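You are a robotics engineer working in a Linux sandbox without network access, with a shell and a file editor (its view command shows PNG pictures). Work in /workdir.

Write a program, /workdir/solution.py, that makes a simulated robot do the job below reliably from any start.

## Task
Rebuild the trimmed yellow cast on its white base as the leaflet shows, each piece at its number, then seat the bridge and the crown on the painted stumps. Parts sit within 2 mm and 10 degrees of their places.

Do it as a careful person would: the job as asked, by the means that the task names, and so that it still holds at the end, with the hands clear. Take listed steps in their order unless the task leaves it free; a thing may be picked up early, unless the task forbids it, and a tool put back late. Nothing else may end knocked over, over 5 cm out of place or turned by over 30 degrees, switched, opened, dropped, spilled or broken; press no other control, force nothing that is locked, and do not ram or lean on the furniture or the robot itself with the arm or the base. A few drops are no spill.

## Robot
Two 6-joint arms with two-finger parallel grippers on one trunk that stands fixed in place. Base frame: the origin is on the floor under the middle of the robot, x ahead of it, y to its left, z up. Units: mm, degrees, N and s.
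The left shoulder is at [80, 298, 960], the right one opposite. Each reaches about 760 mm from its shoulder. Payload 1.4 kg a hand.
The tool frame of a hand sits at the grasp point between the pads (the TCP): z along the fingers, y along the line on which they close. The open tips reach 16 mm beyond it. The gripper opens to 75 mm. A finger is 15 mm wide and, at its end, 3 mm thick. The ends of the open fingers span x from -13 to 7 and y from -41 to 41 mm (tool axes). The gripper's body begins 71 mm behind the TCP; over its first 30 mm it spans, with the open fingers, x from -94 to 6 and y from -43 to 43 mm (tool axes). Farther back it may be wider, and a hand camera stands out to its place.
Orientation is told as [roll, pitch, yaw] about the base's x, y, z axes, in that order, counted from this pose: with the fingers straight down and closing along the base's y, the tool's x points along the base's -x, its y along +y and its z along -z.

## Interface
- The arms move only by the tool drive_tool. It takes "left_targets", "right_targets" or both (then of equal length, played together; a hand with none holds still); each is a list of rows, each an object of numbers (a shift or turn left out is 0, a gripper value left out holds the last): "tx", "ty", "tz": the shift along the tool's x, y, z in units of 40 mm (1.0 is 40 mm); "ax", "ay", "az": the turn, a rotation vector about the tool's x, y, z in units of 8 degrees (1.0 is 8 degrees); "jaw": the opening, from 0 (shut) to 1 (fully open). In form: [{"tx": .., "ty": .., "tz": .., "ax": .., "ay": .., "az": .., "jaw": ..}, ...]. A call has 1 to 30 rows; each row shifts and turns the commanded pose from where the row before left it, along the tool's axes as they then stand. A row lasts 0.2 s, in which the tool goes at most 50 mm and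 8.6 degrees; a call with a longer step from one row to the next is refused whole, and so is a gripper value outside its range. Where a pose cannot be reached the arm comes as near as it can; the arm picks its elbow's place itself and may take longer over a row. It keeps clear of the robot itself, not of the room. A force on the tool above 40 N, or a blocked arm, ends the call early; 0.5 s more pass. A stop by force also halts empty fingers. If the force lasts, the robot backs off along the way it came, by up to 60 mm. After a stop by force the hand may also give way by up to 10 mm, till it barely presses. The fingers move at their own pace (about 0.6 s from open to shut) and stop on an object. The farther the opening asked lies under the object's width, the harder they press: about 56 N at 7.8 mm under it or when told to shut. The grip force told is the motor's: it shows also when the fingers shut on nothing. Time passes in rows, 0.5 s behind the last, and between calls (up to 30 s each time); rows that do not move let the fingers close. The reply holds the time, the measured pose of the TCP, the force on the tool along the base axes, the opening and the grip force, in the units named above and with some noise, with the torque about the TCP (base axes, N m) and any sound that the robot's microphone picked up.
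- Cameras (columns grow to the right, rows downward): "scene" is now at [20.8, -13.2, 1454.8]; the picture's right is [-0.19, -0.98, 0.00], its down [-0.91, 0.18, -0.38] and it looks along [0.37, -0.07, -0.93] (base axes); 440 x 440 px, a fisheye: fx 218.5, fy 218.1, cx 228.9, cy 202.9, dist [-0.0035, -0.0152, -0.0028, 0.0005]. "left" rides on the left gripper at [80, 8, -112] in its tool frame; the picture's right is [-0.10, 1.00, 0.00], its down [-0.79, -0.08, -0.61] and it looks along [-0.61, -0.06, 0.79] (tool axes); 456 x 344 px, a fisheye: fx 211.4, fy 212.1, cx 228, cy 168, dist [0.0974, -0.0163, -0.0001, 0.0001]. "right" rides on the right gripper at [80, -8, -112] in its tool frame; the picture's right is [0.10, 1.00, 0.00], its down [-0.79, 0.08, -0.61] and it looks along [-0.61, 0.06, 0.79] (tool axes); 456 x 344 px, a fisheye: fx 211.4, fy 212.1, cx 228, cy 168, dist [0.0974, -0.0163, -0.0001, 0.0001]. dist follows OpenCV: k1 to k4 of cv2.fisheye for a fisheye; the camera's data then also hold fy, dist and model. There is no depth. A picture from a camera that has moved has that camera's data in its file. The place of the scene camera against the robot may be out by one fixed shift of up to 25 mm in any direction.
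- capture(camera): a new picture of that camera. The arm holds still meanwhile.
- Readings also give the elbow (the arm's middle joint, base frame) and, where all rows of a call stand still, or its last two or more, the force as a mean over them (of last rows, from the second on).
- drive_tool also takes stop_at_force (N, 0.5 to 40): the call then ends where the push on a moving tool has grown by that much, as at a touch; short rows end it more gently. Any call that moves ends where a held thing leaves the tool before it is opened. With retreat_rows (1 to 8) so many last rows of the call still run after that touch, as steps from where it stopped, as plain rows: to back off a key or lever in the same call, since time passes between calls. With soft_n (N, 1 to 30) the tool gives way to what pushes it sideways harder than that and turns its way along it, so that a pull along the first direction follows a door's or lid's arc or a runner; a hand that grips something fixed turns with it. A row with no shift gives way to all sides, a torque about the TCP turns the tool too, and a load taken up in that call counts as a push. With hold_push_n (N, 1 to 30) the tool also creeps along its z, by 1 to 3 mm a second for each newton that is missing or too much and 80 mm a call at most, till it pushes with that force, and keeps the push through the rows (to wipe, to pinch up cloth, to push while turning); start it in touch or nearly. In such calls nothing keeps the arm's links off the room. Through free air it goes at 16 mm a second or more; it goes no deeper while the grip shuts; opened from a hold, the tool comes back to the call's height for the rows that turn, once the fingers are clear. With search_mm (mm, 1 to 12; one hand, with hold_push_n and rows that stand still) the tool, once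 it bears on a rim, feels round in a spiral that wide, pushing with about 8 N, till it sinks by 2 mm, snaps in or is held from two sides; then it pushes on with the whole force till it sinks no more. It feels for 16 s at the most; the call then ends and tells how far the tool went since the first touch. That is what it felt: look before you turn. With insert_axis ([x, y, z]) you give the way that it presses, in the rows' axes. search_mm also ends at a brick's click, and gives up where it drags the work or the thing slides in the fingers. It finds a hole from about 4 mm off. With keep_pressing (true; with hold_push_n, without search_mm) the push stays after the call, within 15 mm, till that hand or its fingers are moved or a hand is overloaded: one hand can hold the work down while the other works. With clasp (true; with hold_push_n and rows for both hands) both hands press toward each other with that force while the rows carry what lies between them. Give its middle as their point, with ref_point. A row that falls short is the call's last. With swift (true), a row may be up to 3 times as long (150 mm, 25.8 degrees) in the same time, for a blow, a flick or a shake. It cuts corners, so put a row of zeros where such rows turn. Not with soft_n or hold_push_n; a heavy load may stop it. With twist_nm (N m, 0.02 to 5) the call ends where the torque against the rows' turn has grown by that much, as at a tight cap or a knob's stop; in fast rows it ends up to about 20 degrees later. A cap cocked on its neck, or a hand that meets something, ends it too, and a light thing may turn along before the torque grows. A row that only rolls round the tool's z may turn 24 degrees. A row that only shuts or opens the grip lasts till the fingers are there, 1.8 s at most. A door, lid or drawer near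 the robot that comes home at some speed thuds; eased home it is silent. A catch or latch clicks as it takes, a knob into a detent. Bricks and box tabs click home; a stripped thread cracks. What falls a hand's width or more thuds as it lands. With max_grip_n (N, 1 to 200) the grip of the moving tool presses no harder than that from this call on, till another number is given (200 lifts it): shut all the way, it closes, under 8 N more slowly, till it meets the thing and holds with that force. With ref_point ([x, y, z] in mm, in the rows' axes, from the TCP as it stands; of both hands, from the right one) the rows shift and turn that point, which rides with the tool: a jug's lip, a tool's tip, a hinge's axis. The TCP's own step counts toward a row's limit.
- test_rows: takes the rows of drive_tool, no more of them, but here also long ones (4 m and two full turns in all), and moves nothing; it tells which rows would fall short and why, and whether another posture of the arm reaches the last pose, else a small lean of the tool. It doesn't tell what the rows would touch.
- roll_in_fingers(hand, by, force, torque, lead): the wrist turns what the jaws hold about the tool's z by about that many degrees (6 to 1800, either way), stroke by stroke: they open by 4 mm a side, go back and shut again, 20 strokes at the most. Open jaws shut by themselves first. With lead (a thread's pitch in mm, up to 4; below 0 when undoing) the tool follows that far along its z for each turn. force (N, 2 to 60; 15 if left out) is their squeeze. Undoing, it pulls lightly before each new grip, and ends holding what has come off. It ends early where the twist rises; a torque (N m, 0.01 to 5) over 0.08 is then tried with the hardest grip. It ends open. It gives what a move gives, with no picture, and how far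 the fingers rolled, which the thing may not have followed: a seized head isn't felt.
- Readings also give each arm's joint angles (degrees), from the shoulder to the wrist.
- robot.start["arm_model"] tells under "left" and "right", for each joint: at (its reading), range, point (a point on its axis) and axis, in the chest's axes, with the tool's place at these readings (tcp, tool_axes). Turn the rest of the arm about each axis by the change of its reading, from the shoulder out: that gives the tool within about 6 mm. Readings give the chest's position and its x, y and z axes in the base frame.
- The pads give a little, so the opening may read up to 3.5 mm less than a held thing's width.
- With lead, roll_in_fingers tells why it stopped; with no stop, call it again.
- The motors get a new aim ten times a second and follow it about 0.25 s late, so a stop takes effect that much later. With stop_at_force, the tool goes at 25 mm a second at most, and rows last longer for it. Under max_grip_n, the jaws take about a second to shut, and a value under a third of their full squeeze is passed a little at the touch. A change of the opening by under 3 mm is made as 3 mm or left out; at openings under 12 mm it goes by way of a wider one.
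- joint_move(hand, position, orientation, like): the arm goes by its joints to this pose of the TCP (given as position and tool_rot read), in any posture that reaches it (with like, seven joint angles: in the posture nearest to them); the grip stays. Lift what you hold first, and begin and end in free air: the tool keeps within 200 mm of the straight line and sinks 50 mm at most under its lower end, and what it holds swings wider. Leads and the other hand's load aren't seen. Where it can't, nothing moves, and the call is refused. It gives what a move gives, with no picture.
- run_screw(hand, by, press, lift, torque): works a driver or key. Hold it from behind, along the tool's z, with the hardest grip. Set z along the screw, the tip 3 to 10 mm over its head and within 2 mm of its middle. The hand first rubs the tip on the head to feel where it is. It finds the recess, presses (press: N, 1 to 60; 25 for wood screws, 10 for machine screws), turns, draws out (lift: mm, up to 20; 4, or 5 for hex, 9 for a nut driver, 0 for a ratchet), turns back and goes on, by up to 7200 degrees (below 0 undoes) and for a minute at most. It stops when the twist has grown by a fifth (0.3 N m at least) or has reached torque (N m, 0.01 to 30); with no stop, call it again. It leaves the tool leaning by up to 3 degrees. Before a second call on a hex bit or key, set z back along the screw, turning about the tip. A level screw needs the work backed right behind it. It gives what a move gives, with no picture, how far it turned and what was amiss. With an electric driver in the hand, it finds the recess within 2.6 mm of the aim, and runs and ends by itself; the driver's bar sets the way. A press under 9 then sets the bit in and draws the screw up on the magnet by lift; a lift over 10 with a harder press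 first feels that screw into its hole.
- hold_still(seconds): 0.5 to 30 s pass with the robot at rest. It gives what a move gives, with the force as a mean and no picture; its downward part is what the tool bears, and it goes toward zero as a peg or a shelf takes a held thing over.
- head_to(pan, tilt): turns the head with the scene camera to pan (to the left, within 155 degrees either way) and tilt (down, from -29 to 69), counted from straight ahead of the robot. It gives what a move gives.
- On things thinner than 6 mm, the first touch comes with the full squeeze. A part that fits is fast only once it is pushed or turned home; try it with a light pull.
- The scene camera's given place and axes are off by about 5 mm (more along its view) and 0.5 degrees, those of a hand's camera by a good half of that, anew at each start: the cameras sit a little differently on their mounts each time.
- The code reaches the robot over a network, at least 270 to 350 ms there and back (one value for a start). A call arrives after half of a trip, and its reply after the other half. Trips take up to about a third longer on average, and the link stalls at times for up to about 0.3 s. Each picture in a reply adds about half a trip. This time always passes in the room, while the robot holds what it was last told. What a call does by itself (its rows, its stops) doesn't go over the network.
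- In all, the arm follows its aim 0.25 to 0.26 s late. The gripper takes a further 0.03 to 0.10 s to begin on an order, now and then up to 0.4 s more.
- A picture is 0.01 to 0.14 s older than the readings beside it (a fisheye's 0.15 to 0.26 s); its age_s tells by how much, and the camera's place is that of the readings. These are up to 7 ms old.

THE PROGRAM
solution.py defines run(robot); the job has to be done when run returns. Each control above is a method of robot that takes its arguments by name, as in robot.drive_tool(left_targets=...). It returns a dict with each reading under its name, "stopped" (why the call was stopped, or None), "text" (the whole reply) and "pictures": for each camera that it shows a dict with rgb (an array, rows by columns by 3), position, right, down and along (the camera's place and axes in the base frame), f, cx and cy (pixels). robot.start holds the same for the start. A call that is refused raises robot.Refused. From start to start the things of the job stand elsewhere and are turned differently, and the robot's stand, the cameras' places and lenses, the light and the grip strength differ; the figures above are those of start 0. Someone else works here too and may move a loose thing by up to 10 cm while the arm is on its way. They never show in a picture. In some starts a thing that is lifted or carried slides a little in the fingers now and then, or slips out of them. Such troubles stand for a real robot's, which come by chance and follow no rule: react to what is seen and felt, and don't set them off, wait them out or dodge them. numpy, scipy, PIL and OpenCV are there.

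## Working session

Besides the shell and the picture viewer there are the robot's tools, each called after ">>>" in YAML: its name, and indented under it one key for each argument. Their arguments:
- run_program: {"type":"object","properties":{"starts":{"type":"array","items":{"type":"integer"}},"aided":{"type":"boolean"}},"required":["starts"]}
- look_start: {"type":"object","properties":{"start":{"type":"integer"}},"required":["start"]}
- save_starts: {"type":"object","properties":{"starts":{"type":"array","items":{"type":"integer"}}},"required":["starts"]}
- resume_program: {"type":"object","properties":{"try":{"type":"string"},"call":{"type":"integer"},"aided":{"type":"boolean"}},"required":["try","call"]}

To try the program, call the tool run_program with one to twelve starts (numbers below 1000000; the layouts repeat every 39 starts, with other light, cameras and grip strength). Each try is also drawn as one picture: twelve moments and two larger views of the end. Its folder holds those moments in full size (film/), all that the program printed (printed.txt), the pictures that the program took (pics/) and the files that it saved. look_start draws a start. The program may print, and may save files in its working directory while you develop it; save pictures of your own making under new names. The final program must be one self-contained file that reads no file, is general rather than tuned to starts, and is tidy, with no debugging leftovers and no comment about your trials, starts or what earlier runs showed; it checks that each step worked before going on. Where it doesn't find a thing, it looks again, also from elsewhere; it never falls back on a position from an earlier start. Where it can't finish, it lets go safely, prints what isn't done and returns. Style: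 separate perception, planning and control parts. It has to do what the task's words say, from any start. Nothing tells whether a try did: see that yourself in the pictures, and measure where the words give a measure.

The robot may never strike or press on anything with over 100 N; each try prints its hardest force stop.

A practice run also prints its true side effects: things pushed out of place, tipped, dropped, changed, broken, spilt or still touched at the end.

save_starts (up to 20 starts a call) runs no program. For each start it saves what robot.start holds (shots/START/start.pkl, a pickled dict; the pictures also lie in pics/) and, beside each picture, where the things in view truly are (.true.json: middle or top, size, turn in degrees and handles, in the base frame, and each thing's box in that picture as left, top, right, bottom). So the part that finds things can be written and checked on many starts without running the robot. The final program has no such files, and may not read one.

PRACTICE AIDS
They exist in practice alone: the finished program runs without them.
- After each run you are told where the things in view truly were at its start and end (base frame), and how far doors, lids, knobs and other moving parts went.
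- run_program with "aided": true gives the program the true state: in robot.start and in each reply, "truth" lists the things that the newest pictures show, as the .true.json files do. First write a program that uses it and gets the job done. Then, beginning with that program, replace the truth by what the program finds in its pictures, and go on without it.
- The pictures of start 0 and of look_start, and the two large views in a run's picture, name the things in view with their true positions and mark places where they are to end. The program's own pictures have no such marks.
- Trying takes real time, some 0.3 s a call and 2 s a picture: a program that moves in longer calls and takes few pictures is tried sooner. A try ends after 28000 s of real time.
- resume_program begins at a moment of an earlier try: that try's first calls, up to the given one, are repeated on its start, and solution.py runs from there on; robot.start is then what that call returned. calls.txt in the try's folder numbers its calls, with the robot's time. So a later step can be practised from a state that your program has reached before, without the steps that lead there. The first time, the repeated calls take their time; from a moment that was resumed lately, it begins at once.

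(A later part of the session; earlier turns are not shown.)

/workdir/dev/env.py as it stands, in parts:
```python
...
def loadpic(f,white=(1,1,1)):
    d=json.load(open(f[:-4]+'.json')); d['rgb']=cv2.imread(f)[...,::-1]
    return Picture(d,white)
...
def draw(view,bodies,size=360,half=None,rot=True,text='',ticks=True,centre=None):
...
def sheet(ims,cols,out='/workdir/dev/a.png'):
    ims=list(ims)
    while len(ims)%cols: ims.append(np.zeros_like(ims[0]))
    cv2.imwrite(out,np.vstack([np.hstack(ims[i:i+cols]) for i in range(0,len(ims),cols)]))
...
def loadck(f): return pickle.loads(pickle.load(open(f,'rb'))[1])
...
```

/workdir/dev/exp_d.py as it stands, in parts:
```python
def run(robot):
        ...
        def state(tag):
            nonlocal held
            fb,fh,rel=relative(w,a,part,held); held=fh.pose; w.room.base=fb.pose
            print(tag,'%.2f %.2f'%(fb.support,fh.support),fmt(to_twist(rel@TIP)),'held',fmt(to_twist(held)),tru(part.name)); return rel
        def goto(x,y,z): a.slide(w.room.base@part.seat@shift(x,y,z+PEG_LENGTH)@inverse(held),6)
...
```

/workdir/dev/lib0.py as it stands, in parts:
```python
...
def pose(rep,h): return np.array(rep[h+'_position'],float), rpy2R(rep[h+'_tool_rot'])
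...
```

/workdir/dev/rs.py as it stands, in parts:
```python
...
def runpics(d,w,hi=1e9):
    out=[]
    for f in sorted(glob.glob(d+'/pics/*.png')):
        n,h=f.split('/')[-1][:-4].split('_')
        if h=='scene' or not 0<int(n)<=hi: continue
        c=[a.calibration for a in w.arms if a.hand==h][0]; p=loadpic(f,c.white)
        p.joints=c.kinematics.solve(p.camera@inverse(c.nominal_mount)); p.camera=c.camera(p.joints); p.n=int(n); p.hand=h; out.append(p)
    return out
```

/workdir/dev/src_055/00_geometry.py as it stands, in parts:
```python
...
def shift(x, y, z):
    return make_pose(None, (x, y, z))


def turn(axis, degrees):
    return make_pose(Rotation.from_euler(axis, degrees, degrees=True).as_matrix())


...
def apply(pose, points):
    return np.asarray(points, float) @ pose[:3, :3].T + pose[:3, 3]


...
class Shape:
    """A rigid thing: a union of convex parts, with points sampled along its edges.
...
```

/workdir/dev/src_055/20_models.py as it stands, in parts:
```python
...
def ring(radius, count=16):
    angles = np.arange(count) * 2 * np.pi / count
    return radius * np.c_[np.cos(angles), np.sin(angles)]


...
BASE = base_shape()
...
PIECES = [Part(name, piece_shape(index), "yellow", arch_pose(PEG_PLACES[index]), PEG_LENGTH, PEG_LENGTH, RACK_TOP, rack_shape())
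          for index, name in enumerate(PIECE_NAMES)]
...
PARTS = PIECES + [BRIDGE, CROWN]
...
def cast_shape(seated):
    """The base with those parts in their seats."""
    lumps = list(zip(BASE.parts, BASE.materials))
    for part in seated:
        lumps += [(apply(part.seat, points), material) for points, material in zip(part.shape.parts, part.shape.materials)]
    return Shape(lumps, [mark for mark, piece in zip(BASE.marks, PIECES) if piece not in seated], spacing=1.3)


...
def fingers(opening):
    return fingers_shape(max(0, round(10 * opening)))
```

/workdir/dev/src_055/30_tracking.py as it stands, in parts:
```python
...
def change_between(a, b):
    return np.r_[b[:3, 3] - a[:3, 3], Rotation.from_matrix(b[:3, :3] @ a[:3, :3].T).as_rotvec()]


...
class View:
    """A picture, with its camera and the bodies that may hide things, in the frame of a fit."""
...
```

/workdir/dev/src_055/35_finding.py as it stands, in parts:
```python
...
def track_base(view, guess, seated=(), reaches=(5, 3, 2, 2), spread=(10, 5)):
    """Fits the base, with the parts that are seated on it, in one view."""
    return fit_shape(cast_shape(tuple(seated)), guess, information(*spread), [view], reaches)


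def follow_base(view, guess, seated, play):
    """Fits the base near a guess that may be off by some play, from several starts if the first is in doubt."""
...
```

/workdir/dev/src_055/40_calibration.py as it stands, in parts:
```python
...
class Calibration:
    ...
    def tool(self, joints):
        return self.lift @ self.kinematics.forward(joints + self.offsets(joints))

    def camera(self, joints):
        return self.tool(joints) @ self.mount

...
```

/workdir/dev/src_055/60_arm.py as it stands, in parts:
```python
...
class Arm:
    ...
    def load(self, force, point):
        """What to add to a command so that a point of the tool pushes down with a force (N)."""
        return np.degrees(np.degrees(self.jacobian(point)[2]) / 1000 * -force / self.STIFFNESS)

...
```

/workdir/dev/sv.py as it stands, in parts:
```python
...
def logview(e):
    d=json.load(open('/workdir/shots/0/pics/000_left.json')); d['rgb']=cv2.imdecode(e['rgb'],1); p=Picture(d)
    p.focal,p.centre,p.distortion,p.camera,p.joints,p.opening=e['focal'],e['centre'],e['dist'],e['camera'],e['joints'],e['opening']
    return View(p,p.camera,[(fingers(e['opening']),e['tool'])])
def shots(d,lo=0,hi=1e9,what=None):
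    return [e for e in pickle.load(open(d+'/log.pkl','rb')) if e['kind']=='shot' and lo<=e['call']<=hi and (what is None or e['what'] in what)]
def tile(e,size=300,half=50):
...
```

```bash
cd /workdir && cat > dev/t_x.py <<'E'
exec(open("dev/sv.py").read().split("if sys.argv")[0])
E=[e for e in shots('runs/058_start78',300,1000,['held','check']) if e['call'] in (313,440,541,549)]
ims=[]
for e in E:
    v=logview(e); c=cast_shape(tuple(e['seated'])); v.others=v.others+[(p.shape,T) for p,T in e['parts']]
    ims.append(draw(v,[(c,e['cast'])],640,None,text=str(e['call']),ticks=False))
sheet(ims,2)
E
python dev/t_x.py; sed -n 1,269p src/30_tracking.py
```

```text
# ======================================================================================
# Perception: pictures, and the fit of a known shape to their edges.
# ======================================================================================

# Middle and spread of log(red / green) and log(blue / green), for each kind of surface.
CHROMA = {
    "yellow": ((0.11, -0.74), (0.15, 0.30)),
    "white": ((0.01, -0.02), (0.09, 0.11)),
    "porcelain": ((0.05, -0.10), (0.10, 0.15)),
    "bench": ((-0.20, -0.10), (0.10, 0.11)),
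    "wood": ((0.21, -0.25), (0.09, 0.11)),
    "red": ((1.00, -0.20), (0.55, 0.30)),
    "green": ((-0.80, -0.50), (0.42, 0.28)),
    "blue": ((-0.50, 0.55), (0.35, 0.35)),
}


def likeness(rgb, material):
    """How far colours look like that surface, from 0 to 1; strong light bleaches the yellow."""
    middle, spread = CHROMA[material]
    rgb = np.maximum(rgb, 0) + 4
    red, blue = (np.log(rgb[..., channel] / rgb[..., 1]) - due for channel, due in zip((0, 2), middle))
    if material == "yellow":
        bleached = np.clip((rgb[..., 1] - 195) / 35, 0, 1)
        blue = np.minimum(blue, 0) + np.maximum(blue - 0.3 * bleached, 0) * (1 + 0.5 * bleached)
    off = (red / spread[0]) ** 2 + (blue / spread[1]) ** 2
    darkest = 20 if np.hypot(*middle) < 0.5 else 8
    return np.clip((rgb.max(-1) - darkest) / 16, 0, 1) / (1 + (off / 1.2) ** 2)


class Picture:
    """A fisheye picture and the pose of its camera."""

    def __init__(self, data, white=(1, 1, 1)):
        self.rgb = np.asarray(data["rgb"], np.float32) / np.float32(white)
        self.focal = np.array([data["f"], data["fy"]])
        self.centre = np.array([data["cx"], data["cy"]])
        self.distortion = list(data["dist"])[::-1] + [1.0]
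        axes = np.array([data["right"], data["down"], data["along"]]).T
        self.camera = make_pose(Rotation.from_matrix(axes).as_matrix(), data["position"])
        self.bright = max(np.percentile(self.rgb[::4, ::4].max(-1), 90), 140)
        self.joints = None
        self.opening = None
        self._maps = {}

    def balanced(self, white):
        self.rgb, self._maps = self.rgb / np.float32(white), {}
        return self

    def pixels(self, points):
        """Where points of the camera's frame show."""
        across = np.hypot(points[..., 0], points[..., 1]) + 1e-9
        angle = np.minimum(np.arctan2(across, points[..., 2]), 1.7)
        scale = angle * np.polyval(self.distortion, angle ** 2) / across
        return points[..., :2] * scale[..., None] * self.focal + self.centre

    def rays(self, pixels):
        """The unit rays through pixels, in the camera's frame."""
        plane = (np.asarray(pixels, float) - self.centre) / self.focal
        radius = angle = np.hypot(plane[..., 0], plane[..., 1]) + 1e-9
        for _ in range(6):
            angle = radius / np.polyval(self.distortion, angle ** 2)
        return np.concatenate([plane * (np.sin(angle) / radius)[..., None], np.cos(angle)[..., None]], -1)

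    def project(self, points):
        return self.pixels(apply(inverse(self.camera), points))

    def on_level(self, pixels, height):
        """Where the rays through pixels meet a level plane."""
        rays = self.rays(pixels) @ self.camera[:3, :3].T
        return self.camera[:3, 3] + rays * (height - self.camera[2, 3]) / np.minimum(rays[..., 2:], -1e-6)

    def covers(self, pixels, border=3):
        size = np.array(self.rgb.shape[1::-1])
        return (((pixels >= border) & (pixels <= size - 1 - border)).all(-1)
                & (np.linalg.norm(pixels - self.centre, axis=-1) < 228 - border))

    def sample(self, pixels, image=None, interpolation=cv2.INTER_LINEAR):
        image = self.rgb if image is None else image
        grid = np.asarray(pixels, np.float32).reshape(-1, pixels.shape[-2], 2)
        values = cv2.remap(image, grid, None, interpolation)
        return values.reshape(pixels.shape[:-1] + image.shape[2:])

    def map_of(self, material):
        if material not in self._maps:
            self._maps[material] = likeness(cv2.GaussianBlur(self.rgb, (0, 0), 0.6), material).astype(np.float32)
        return self._maps[material]


def nudged(pose, change):
    """The pose shifted, and turned about its own origin, along the axes of its parent frame."""
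    return make_pose(from_twist(change)[:3, :3] @ pose[:3, :3], pose[:3, 3] + change[:3])


def change_between(a, b):
    return np.r_[b[:3, 3] - a[:3, 3], Rotation.from_matrix(b[:3, :3] @ a[:3, :3].T).as_rotvec()]


def information(shifts, turns):
    """The information matrix of independent spreads in mm and in degrees."""
    return np.diag(np.r_[np.broadcast_to(shifts, 3), np.radians(np.broadcast_to(turns, 3))] ** -2.0)


@dataclass
class View:
    """A picture, with its camera and the bodies that may hide things, in the frame of a fit."""
    picture: Picture
    camera: np.ndarray
    others: list = field(default_factory=list)
    steadiness: np.ndarray = field(default_factory=lambda: information(1e-3, 1e-3))
    shaded: bool = False

    def gloom(self, rgb):
        """How far colours are too dark to tell anything, if the thing sought is in the hand's shade."""
        return np.clip(4 - 12 * rgb.max(-1) / self.picture.bright, 0, 1) * self.shaded

    def meets(self, bodies, pixels):
        """The distance to the first of the bodies along each pixel's ray, its material and part."""
        rays = self.picture.rays(pixels) @ self.camera[:3, :3].T
        nearest = np.full(len(rays), np.inf)
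        material, part = np.full(len(rays), "", "U8"), np.full(len(rays), -1)
        for index, (shape, pose) in enumerate(bodies):
            distance, which = shape.cast(apply(inverse(pose), self.camera[:3, 3]), rays @ pose[:3, :3])
            nearer = distance < nearest
            nearest[nearer] = distance[nearer]
            material[nearer] = np.array(shape.materials)[which[nearer]]
            part[nearer] = which[nearer] if index == 0 else -1
        return nearest, material, part


class Edges:
    """The edges that a view shows within some pixels of those of a shape at a guessed pose."""

    STEP, PEAKS, NOISE, CLUTTER = 0.5, 3, 0.3, 0.06

    def __init__(self, view, shape, pose, reach):
        self.view, self.shape = view, shape
        self._choose(pose)
        self.offsets = np.zeros((len(self.index), self.PEAKS))
        self.scores = np.zeros((len(self.index), self.PEAKS))
        if len(self.index):
            self._measure(reach)

    def _pixels(self, pose, points):
        return self.view.picture.pixels(apply(inverse(self.view.camera) @ pose, points))

    def _choose(self, pose):
        """Keeps the outline, the sharp creases and the marks, as far as nothing hides them."""
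        shape, picture = self.shape, self.view.picture
        sight = apply(inverse(pose), self.view.camera[:3, 3]) - shape.points
        facing = np.stack([(normal * unit(sight)).sum(1) for normal in (shape.n1, shape.n2)])
        outline = (facing[0] > 0) != (facing[1] > 0)
        mark = (shape.part < 0) & (facing[0] > 0.15)
        crease = (facing.min(0) > 0.15) & shape.sharp
        index = np.flatnonzero((outline | mark | crease) & (shape.material != "hidden"))
        points, tangent = shape.points[index], shape.tangent[index]
        distance = np.linalg.norm(sight[index], axis=1)
        pixels = self._pixels(pose, points)
        along = (self._pixels(pose, points + 0.1 * tangent) - pixels) / 0.1
        outward = np.where(mark[index, None], np.cross(tangent, shape.n1[index]), (shape.n1 + shape.n2)[index])
        normal = unit(along)[:, ::-1] * [1, -1]
        normal *= np.sign(((self._pixels(pose, points + 0.1 * outward) - pixels) * normal).sum(1))[:, None]
        bodies = [(shape, pose)] + self.view.others
        probes = np.vstack([pixels - 0.5 * normal, pixels + 1.2 * normal])
        depth, material, part = (np.split(a, 2) for a in self.view.meets(bodies, probes))
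        own = np.where(mark[index], part[0], shape.part[index])
        hidden = [(depth[k] < distance - 1.5) & ((part[k] != own) | (part[k] < 0)) for k in (0, 1)]
        scale = np.linalg.norm(along, axis=1)
        keep = ~hidden[0] & ~hidden[1] & picture.covers(pixels)
        keep &= outline[index] | (shape.to_corner[index] * scale > 0.8)
        self.index, self.pixels, self.normal = index[keep], pixels[keep], normal[keep]
        self.material, self.behind = shape.material[self.index], material[1][keep]
        self.faint = self.material == self.behind
        self.weight = np.minimum(shape.length[self.index] * scale[keep] / 2, 1) * np.where(self.faint, 0.5, 1)

    def _measure(self, reach):
        """Finds the steps in colour across each edge, and rates them by the colours on their sides."""
        steps = np.arange(-reach - 2, reach + 2.01, self.STEP)
        lines = self.pixels[:, None] + steps[:, None] * self.normal[:, None]
        side = 0.7 * self.normal[:, None, ::-1] * [1, -1]
        profile = sum(self.view.picture.sample(lines + k * side, interpolation=cv2.INTER_CUBIC) for k in (-1, 0, 1)) / 3
        slope = np.sqrt(((profile[:, 2:] - profile[:, :-2]) ** 2).mean(2))
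        before, height, after = slope[:, 1:-3], slope[:, 2:-2], slope[:, 3:-1]
        inside, outside = profile[:, :-6], profile[:, 6:]
        contrast = height / (2.0 + 0.03 * profile[:, 3:-3].mean(2))
        score = (height > before) * (height >= after) * contrast ** 2 / (1 + contrast ** 2)
        for material in np.unique(self.material):
            rows = self.material == material
            if material in CHROMA:
                alike = likeness(outside[rows], material)
                dark = self.view.gloom(inside[rows]) * (outside[rows].sum(2) > inside[rows].sum(2))
                score[rows] *= 0.08 + 0.92 * np.maximum(likeness(inside[rows], material), 0.7 * dark)
                if material != "white":
                    score[rows] *= 1 - 0.8 * np.where(self.faint[rows, None], 1 - alike, alike)
                else:
                    brighter = inside[rows].mean(2) / (inside[rows].mean(2) + outside[rows].mean(2) + 1)
                    score[rows] *= np.clip(3 * brighter - 0.5, 0.1, 1)
            else:
                score[rows] *= outside[rows].sum(2) > inside[rows].sum(2)
        offsets = steps[3:-3] + self.STEP * np.clip(0.5 * (before - after) / (before - 2 * height + after - 1e-6), -1, 1)
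        best = np.argsort(-score * np.exp(-0.5 * (offsets / reach) ** 2), axis=1)[:, :self.PEAKS]
        self.offsets, self.scores = np.take_along_axis(offsets, best, 1), np.take_along_axis(score, best, 1)

    def misses(self, pose, tolerance):
        """For each edge point: how far it is from the picture's edge, and how surely that is its own."""
        moved = ((self._pixels(pose, self.shape.points[self.index]) - self.pixels) * self.normal).sum(1)
        gaps = self.offsets - moved[:, None]
        belief = self.scores * np.exp(-0.5 * (gaps / tolerance) ** 2)
        total = belief.sum(1)
        return (belief * gaps).sum(1) / (total + 1e-12), total / (total + self.CLUTTER), total

    def slopes(self, pose):
        """How each edge point moves across its edge as it shifts along the axes of the fit."""
        points = apply(pose, self.shape.points[self.index])
        probes = points + np.vstack([np.zeros(3), 0.01 * np.eye(3)])[:, None]
        pixels = self._pixels(np.eye(4), probes)
        return ((pixels[1:] - pixels[0]) * self.normal).sum(2).T / 0.01, points - pose[:3, 3]

    def equations(self, pose, tolerance):
        gaps, sureness, _ = self.misses(pose, tolerance)
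        slopes, arms = self.slopes(pose)
        jacobian = np.c_[slopes, np.cross(arms, slopes)]
        weighted = jacobian.T * self.weight * sureness / max(self.NOISE, 0.6 * tolerance) ** 2
        return weighted @ jacobian, weighted @ gaps

    def support(self, pose):
        """The length of the clear edges that were found, and of those that should show."""
        clear = self.weight * ~self.faint
        return clear @ np.minimum(self.misses(pose, 0.6)[2] / 0.4, 1), clear.sum()


@dataclass
class Fit:
    pose: np.ndarray
    information: np.ndarray
    support: float
    evidence: float
    poses: list


def fit_shape(shape, guess, prior, views, reaches=(5, 3, 2, 2), expected=None, shifts=0):
    """The pose at which the shape's edges lie on those of the views.

    prior is the information that the expected pose (by default the guess) carries. Each view
    may see the shape a little off the common pose, as far as its steadiness allows; shifts
    are first guesses of that.
    """
    pose, expected = guess, guess if expected is None else expected
    slack = np.zeros((len(views), 6))
    slack[:, :3] = shifts
    for reach in reaches:
        edges = [Edges(view, shape, nudged(pose, own), reach) for view, own in zip(views, slack)]
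        for tolerance in np.maximum(reach * np.array([0.55, 0.4, 0.3, 0.22]), 0.45):
            total, pull, terms = prior.copy(), prior @ change_between(pose, expected), []
            for view, found, own in zip(views, edges, slack):
                hessian, gradient = found.equations(nudged(pose, own), tolerance)
                give = np.linalg.inv(hessian + view.steadiness)
                rest = give @ (gradient - view.steadiness @ own)
                total += hessian - hessian @ give @ hessian
                pull += gradient - hessian @ rest
                terms.append((rest, give @ hessian))
            step = np.linalg.solve(total, pull)
            pose = nudged(pose, step)
            slack += [rest - coupling @ step for rest, coupling in terms]
    poses = [nudged(pose, own) for own in slack]
    found, due = np.sum([e.support(own) for e, own in zip(edges, poses)], axis=0)
    return Fit(pose, total, found / (due + 1), found, poses)
```

View /workdir/dev/a.png

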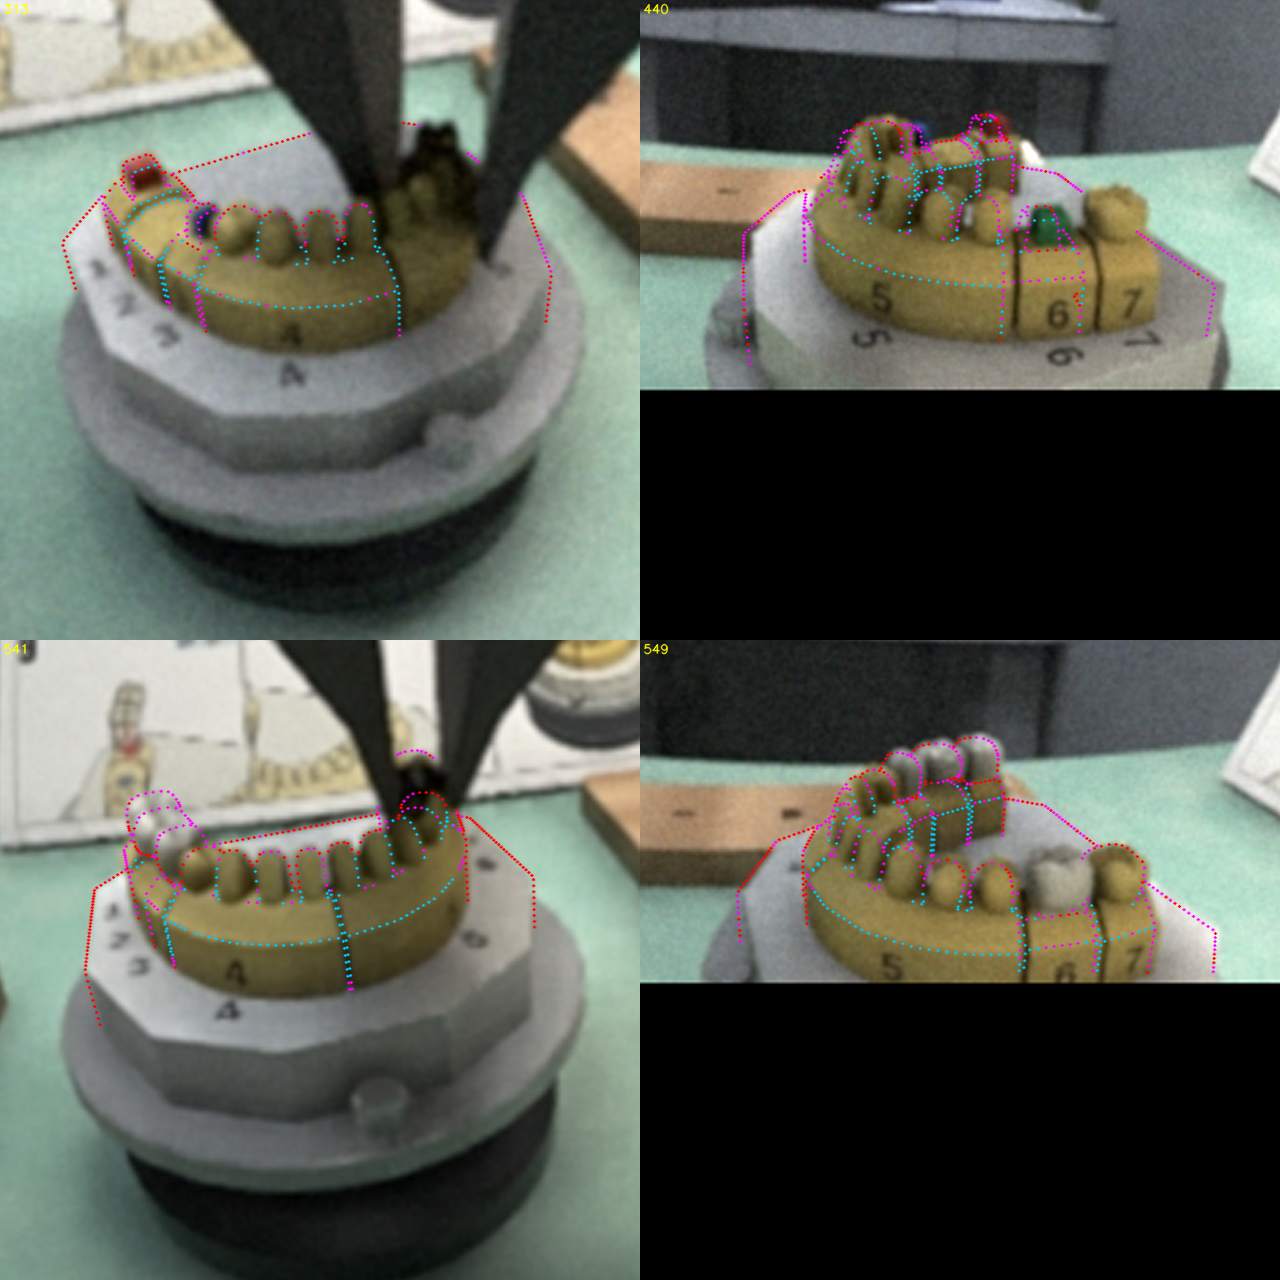

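```bash
cd /workdir && sed -n 1,182p src/00_geometry.py
```

```text
import contextlib
import functools
import itertools
from dataclasses import dataclass, field, replace

import cv2
import numpy as np
from scipy import ndimage
from scipy.optimize import least_squares
from scipy.spatial import ConvexHull, KDTree
from scipy.spatial.transform import Rotation


class Trouble(Exception):
    """A step that did not work."""


class Hopeless(Trouble):
    """A step that is not worth another try."""


class NoGrip(Trouble):
    """No grip is within reach and clear of the room."""


class Stuck(Trouble):
    """A part does not go into its seat the way it is held."""


class Blocked(Trouble):
    """The arm could not follow its command."""


class BaseMoved(Trouble):
    """The base is not seen where it was."""


# ======================================================================================
# Geometry. A pose is a 4 x 4 matrix; lengths are in mm.
# ======================================================================================

def make_pose(axes=None, origin=(0, 0, 0)):
    pose = np.eye(4)
    if axes is not None:
        pose[:3, :3] = axes
    pose[:3, 3] = origin
    return pose


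def shift(x, y, z):
    return make_pose(None, (x, y, z))


def turn(axis, degrees):
    return make_pose(Rotation.from_euler(axis, degrees, degrees=True).as_matrix())


def inverse(pose):
    return make_pose(pose[:3, :3].T, -pose[:3, :3].T @ pose[:3, 3])


def apply(pose, points):
    return np.asarray(points, float) @ pose[:3, :3].T + pose[:3, 3]


def from_twist(twist):
    """The pose with that shift (mm) and rotation vector (radians)."""
    return make_pose(cv2.Rodrigues(np.array(twist[3:], float))[0], twist[:3])


def to_twist(pose):
    return np.r_[pose[:3, 3], Rotation.from_matrix(pose[:3, :3]).as_rotvec()]


def between(a, b, fraction):
    return a @ from_twist(to_twist(inverse(a) @ b) * fraction)


def separation(a, b):
    """The distance (mm) and the angle (degrees) between two poses."""
    twist = to_twist(inverse(a) @ b)
    return np.linalg.norm(twist[:3]), np.degrees(np.linalg.norm(twist[3:]))


def turned_to(pose, other, point):
    """The pose, turned about a point of its own till it has the other's axes."""
    return make_pose(other[:3, :3], apply(pose, point) - other[:3, :3] @ point)


def middle_of(points):
    return (points.min(0) + points.max(0)) / 2


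def unit(vectors):
    vectors = np.asarray(vectors, float)
    return vectors / (np.linalg.norm(vectors, axis=-1, keepdims=True) + 1e-12)


def heading(pose):
    return np.degrees(np.arctan2(pose[1, 0], pose[0, 0]))


def lean(pose):
    """The angle between a pose's z axis and the vertical, in degrees."""
    return np.degrees(np.arccos(np.clip(pose[2, 2], -1, 1)))


class Shape:
    """A rigid thing: a union of convex parts, with points sampled along its edges.

    parts are (points, material); marks are (outline, normal, material), for the patches
    that lie in a face, with their outline running anticlockwise about the normal.
    """

    def __init__(self, parts, marks=(), spacing=0.9):
        self.parts = [np.asarray(points, float) for points, _ in parts]
        self.materials = [material for _, material in parts]
        self.marks = [(np.asarray(o, float), np.asarray(n, float), m) for o, n, m in marks]
        self.corners = np.vstack(self.parts + [outline for outline, _, _ in self.marks])
        self.planes, self.spheres, edges, first = [], [], [], 0
        for points, material in zip(self.parts, self.materials):
            hull = ConvexHull(points)
            self.planes.append(np.unique(hull.equations.round(5), axis=0))
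            middle = middle_of(points)
            self.spheres.append((middle, np.linalg.norm(points - middle, axis=1).max()))
            for face, (triangle, others) in enumerate(zip(hull.simplices, hull.neighbors)):
                for k, other in enumerate(others):
                    n1, n2 = hull.equations[face, :3], hull.equations[other, :3]
                    if other > face and n1 @ n2 < 0.9995:
                        i, j = np.delete(triangle, k) + first
                        edges.append((i, j, n1, n2, material, len(self.planes) - 1))
            first += len(points)
        for outline, normal, material in self.marks:
            for k in range(len(outline)):
                edges.append((first + k, first + (k + 1) % len(outline), normal, normal, material, -1))
            first += len(outline)
        self._sample(edges, spacing)

    def _sample(self, edges, spacing):
        rows = []
        for i, j, *rest in edges:
            length = np.linalg.norm(self.corners[j] - self.corners[i])
            count = max(1, round(length / spacing))
            rows += [(i, j, (k + 0.5) / count, length / count, *rest) for k in range(count)]
        i, j, fraction, length, n1, n2, material, part = map(np.array, zip(*rows))
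        points = self.corners[i] + fraction[:, None] * (self.corners[j] - self.corners[i])

        def buried(offsets):
            inside = [((points + 0.03 * offsets) @ planes[:, :3].T + planes[:, 3]).max(1) < 0 for planes in self.planes]
            return np.any([mask & (part != index) for index, mask in enumerate(inside)], 0) & (part >= 0)

        keep = ~buried(unit(n1 + n2))
        n1, n2 = (np.where(buried(a - b)[:, None], unit(b + 0.2 * a), a) for a, b in ((n1, n2), (n2, n1)))
        rounded = np.array([len(corners) > 16 for corners in self.parts])[part]
        self.sharp = (((n1 * n2).sum(1) < 0.85) & ~rounded & (material != "black"))[keep]
        self.ends, self.fraction = np.c_[i, j][keep], fraction[keep]
        self.points, self.length = points[keep], length[keep]
        self.tangent = unit(self.corners[j] - self.corners[i])[keep]
        self.to_corner = (np.minimum(fraction, 1 - fraction)
                          * np.linalg.norm(self.corners[j] - self.corners[i], axis=1))[keep]
        self.n1, self.n2, self.material, self.part = n1[keep], n2[keep], material[keep], part[keep]

    def distance(self, points):
        """About how far points of the shape's frame are from it."""
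        return np.min([(points @ planes[:, :3].T + planes[:, 3]).max(-1) for planes in self.planes], 0)

    def cast(self, origin, directions):
        """For unit rays in the shape's frame: the distance to the first part met, and that part."""
        nearest = np.full(len(directions), np.inf)
        which = np.full(len(directions), -1)
        for index, (planes, (middle, radius)) in enumerate(zip(self.planes, self.spheres)):
            offset = middle - origin
            near = np.flatnonzero(offset @ offset - (directions @ offset) ** 2 < radius ** 2)
            if not len(near):
                continue
            slope = directions[near] @ planes[:, :3].T
            crossing = -(planes[:, :3] @ origin + planes[:, 3]) / np.where(slope == 0, 1e-12, slope)
            enter = np.where(slope < 0, crossing, -np.inf).max(1)
            leave = np.where(slope >= 0, crossing, np.inf).min(1)
            hit = (enter < leave) & (enter > 0) & (enter < nearest[near])
            nearest[near[hit]], which[near[hit]] = enter[hit], index
        return nearest, which
```

```bash
cd /workdir && cat > dev/t_cast.py <<'E'
exec(open("dev/sv.py").read().split("if sys.argv")[0])
old=cast_shape
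@functools.lru_cache(maxsize=None)
def new(seated):
    lumps = list(zip(BASE.parts, BASE.materials))
    for part in seated:
        lumps += [(apply(shift(0,0,0.05)@part.seat, points), material) for points, material in zip(part.shape.parts, part.shape.materials)]
    return Shape(lumps, [mark for mark, piece in zip(BASE.marks, PIECES) if piece not in seated], spacing=1.3)
for d in sys.argv[1:]:
    E=[e for e in shots('runs/'+d,0,2000,['held','check']) if e.get('cast') is not None and len(e['seated'])>2]
    R={'held':[],'check':[]}
    for e in [e for k,e in enumerate(E) if e['what']=='check' or k%3==0]:
        v=logview(e); v.others=v.others+[(p.shape,T) for p,T in e['parts']]; s=[p for p in e['seated'] if p is not e['parts'][0][0]]; F=[]
        for cast_shape in (old,new): F.append(follow_base(v,e['cast'],s,3.5))
        seat=e['parts'][0][0].seat; c=(F[1].pose@seat-F[0].pose@seat)[:3,3]@v.camera[:3,:3]
        R[e['what']].append(np.r_[F[0].support,F[1].support,c])
    for k,r in R.items():
        r=np.array(r); print(d,k,len(r),'min',r[:,:2].min(0),'mean',r.mean(0),'sd',r[:,2:].std(0),flush=True)
E
(python dev/t_cast.py 058_start78 058_start79 058_start81 058_start85 > /tmp/a.txt & python dev/t_cast.py 058_start86 058_start90 058_start91 058_start93 > /tmp/b.txt; wait); cat /tmp/a.txt /tmp/b.txt
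```

```text
058_start78 held 16 min [0.61 0.62] mean [ 0.74  0.76 -0.04  0.02 -0.05] sd [0.13 0.09 0.23]
058_start78 check 6 min [0.65 0.65] mean [ 0.71  0.72  0.   -0.07 -0.07] sd [0.02 0.11 0.08]
058_start79 held 15 min [0.68 0.7 ] mean [ 0.79  0.79 -0.04 -0.02 -0.01] sd [0.14 0.22 0.21]
058_start79 check 8 min [0.74 0.73] mean [ 0.79  0.79  0.03 -0.08 -0.26] sd [0.08 0.15 0.17]
058_start81 held 16 min [0.7  0.75] mean [ 0.78  0.8  -0.05 -0.01 -0.21] sd [0.08 0.07 0.24]
058_start81 check 7 min [0.67 0.68] mean [ 0.78  0.78  0.   -0.01 -0.18] sd [0.04 0.07 0.09]
058_start85 held 17 min [0.68 0.72] mean [ 0.79  0.81  0.01 -0.01 -0.24] sd [0.08 0.07 0.24]
058_start85 check 7 min [0.66 0.67] mean [ 0.76  0.77 -0.03 -0.06 -0.07] sd [0.09 0.09 0.18]
058_start86 held 16 min [0.68 0.7 ] mean [ 0.79  0.8  -0.04  0.03 -0.17] sd [0.15 0.1  0.26]
058_start86 check 7 min [0.66 0.64] mean [ 0.76  0.76 -0.08 -0.16 -0.01] sd [0.18 0.25 0.42]
058_start90 held 23 min [0.65 0.68] mean [ 0.73  0.76  0.   -0.02 -0.11] sd [0.05 0.05 0.12]
058_start90 check 8 min [0.62 0.63] mean [ 0.69  0.7   0.1   0.01 -0.26] sd [0.2  0.07 0.17]
058_start91 held 7 min [0.66 0.68] mean [ 0.76  0.78 -0.04  0.01 -0.29] sd [0.07 0.07 0.41]
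058_start91 check 4 min [0.73 0.73] mean [ 0.78  0.78 -0.05 -0.02 -0.15] sd [0.04 0.03 0.08]
058_start93 held 17 min [0.75 0.75] mean [ 0.84  0.84  0.02 -0.01 -0.18] sd [0.06 0.12 0.15]
058_start93 check 6 min [0.74 0.72] mean [ 0.8   0.8  -0.01 -0.08 -0.15] sd [0.04 0.05 0.1 ]
```

```bash
cd /workdir && ls runs/058_start78/pics | tail -30 | tr '\n' ' '; grep -n capture runs/058_start78/calls.txt | awk -F: '{print NR, $2}' | awk '$2>438 && $2<450 || $2>548' | tr '\n' ';'
```

```text
588_left.json 588_left.png 590_left.json 590_left.png 592_left.json 592_left.png 594_left.json 594_left.png 602_right.json 602_right.png 605_right.json 605_right.png 608_right.json 608_right.png 611_left.json 611_left.png 613_left.json 613_left.png 616_right.json 616_right.png 618_right.json 618_right.png 621_left.json 621_left.png 624_left.json 624_left.png 626_left.json 626_left.png 630_right.json 630_right.png 161 440 1042.3 s capture;162 442 1048.4 s capture;163 445 1054.5 s capture;164 447 1059.4 s capture;165 449 1064.6 s capture;203 549 1267.4 s capture;204 551 1273.5 s capture;205 554 1278.6 s capture;206 557 1290.0 s capture;207 559 1294.7 s capture;208 562 1307.2 s capture;209 564 1310.6 s capture;210 567 1322.0 s capture;211 570 1327.8 s capture;212 572 1333.7 s capture;213 575 1345.8 s capture;
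```

```bash
cd /workdir && cat > dev/t_x.py <<'E'
exec(open("dev/sv.py").read().split("if sys.argv")[0])
d='runs/058_start78'; L=pickle.load(open(d+'/log.pkl','rb')); w,=loadck(d+'/ck_9.pkl')
caps=[int(l.split()[0]) for l in open(d+'/calls.txt') if 'capture' in l]
pics=[f for f in sorted(glob.glob(d+'/pics/*.png')) if not f.split('/')[-1].startswith('000')]
print(len(caps),len(pics)); ims=[]
for c,f in zip(caps[::-1],pics[::-1]):
    if c in (442,445,551,554,557,559,562,564,567,570):
        arm=w.arms['right' in f]; p=loadpic(f,arm.calibration.white)
        e=[e for e in L if e['kind']=='send' and e['call']<c and e['hand']==arm.hand][-1]
        p.camera=arm.calibration.camera(e['now']); v=View(p,p.camera,[(fingers(0),arm.calibration.tool(e['now']))]); seated=PARTS[:7] if c<500 else PARTS
        fit=follow_base(v,w.room.base,seated,3.5); t=track_base(v,w.room.base,seated)
        wrong=[follow_base(v,shift(*s,0)@w.room.base,seated,3.5).support for s in ring(15,6)]+[follow_base(v,w.room.base@turn('z',a),seated,3.5).support for a in (-20,20)]
        print(c,'%.2f %.2f'%(fit.support,t.support),(change_between(w.room.base,fit.pose)*[1,1,1,57,57,57]).round(1),(change_between(w.room.base,t.pose)*[1,1,1,57,57,57]).round(1),np.round(wrong,2))
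        ims.append(draw(v,[(cast_shape(tuple(seated)),fit.pose)],380,None,text=str(c),ticks=False))
sheet(ims[::-1],4)
E
python dev/t_x.py
```

```text
213 213
570 0.71 0.71 [ 0.2  0.8  2.  -0.3 -0.   0.5] [ 0.2  0.8  2.  -0.3 -0.   0.5] [0.32 0.22 0.29 0.2  0.22 0.36 0.36 0.32]
567 0.69 0.68 [-0.   1.  -0.  -0.1 -0.3 -0. ] [-0.   1.  -0.  -0.1 -0.3 -0. ] [0.26 0.29 0.33 0.29 0.27 0.25 0.39 0.43]
564 0.67 0.67 [ 0.8 -1.6  2.5 -0.1  0.3  0.2] [ 0.8 -1.6  2.5 -0.1  0.3  0.2] [0.32 0.28 0.29 0.31 0.32 0.31 0.33 0.32]
562 0.66 0.66 [ 0.7 -1.9  2.4  0.3  0.4  0.2] [ 0.7 -1.9  2.4  0.3  0.4  0.2] [0.45 0.43 0.32 0.32 0.32 0.28 0.34 0.37]
559 0.64 0.65 [ 0.7  2.4  1.3  0.2 -0.4 -0.3] [ 0.7  2.5  1.3 -0.2 -1.   0. ] [0.26 0.31 0.32 0.34 0.29 0.26 0.4  0.43]
557 0.68 0.67 [-0.9  0.6  0.3 -0.2 -0.3  0.3] [-0.9  0.6  0.3 -0.2 -0.3  0.3] [0.16 0.21 0.28 0.25 0.19 0.19 0.37 0.37]
554 0.61 0.60 [ 0.4 -0.1  0.2  0.5  0.3 -0.4] [ 0.4 -0.1  0.3  0.4  0.4 -0.2] [0.24 0.23 0.24 0.28 0.33 0.25 0.33 0.31]
551 0.53 0.49 [ 0.4 -0.3  2.2  0.1 -0.1 -0.5] [ 0.  -0.3  2.1  0.2 -0.7 -0.4] [0.41 0.22 0.17 0.23 0.18 0.21 0.33 0.33]
445 0.73 0.72 [-0.7  0.  -0.9  0.4 -0.4 -0.1] [-0.8  0.  -0.8  0.4 -0.3 -0. ] [0.16 0.19 0.33 0.38 0.26 0.24 0.31 0.42]
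442 0.67 0.51 [ 1.1 -0.4  2.1  0.1 -0.  -0.7] [ 0.8 -0.4  1.3 -0.4 -1.8 -0.8] [0.66 0.2  0.19 0.24 0.2  0.17 0.35 0.33]
```

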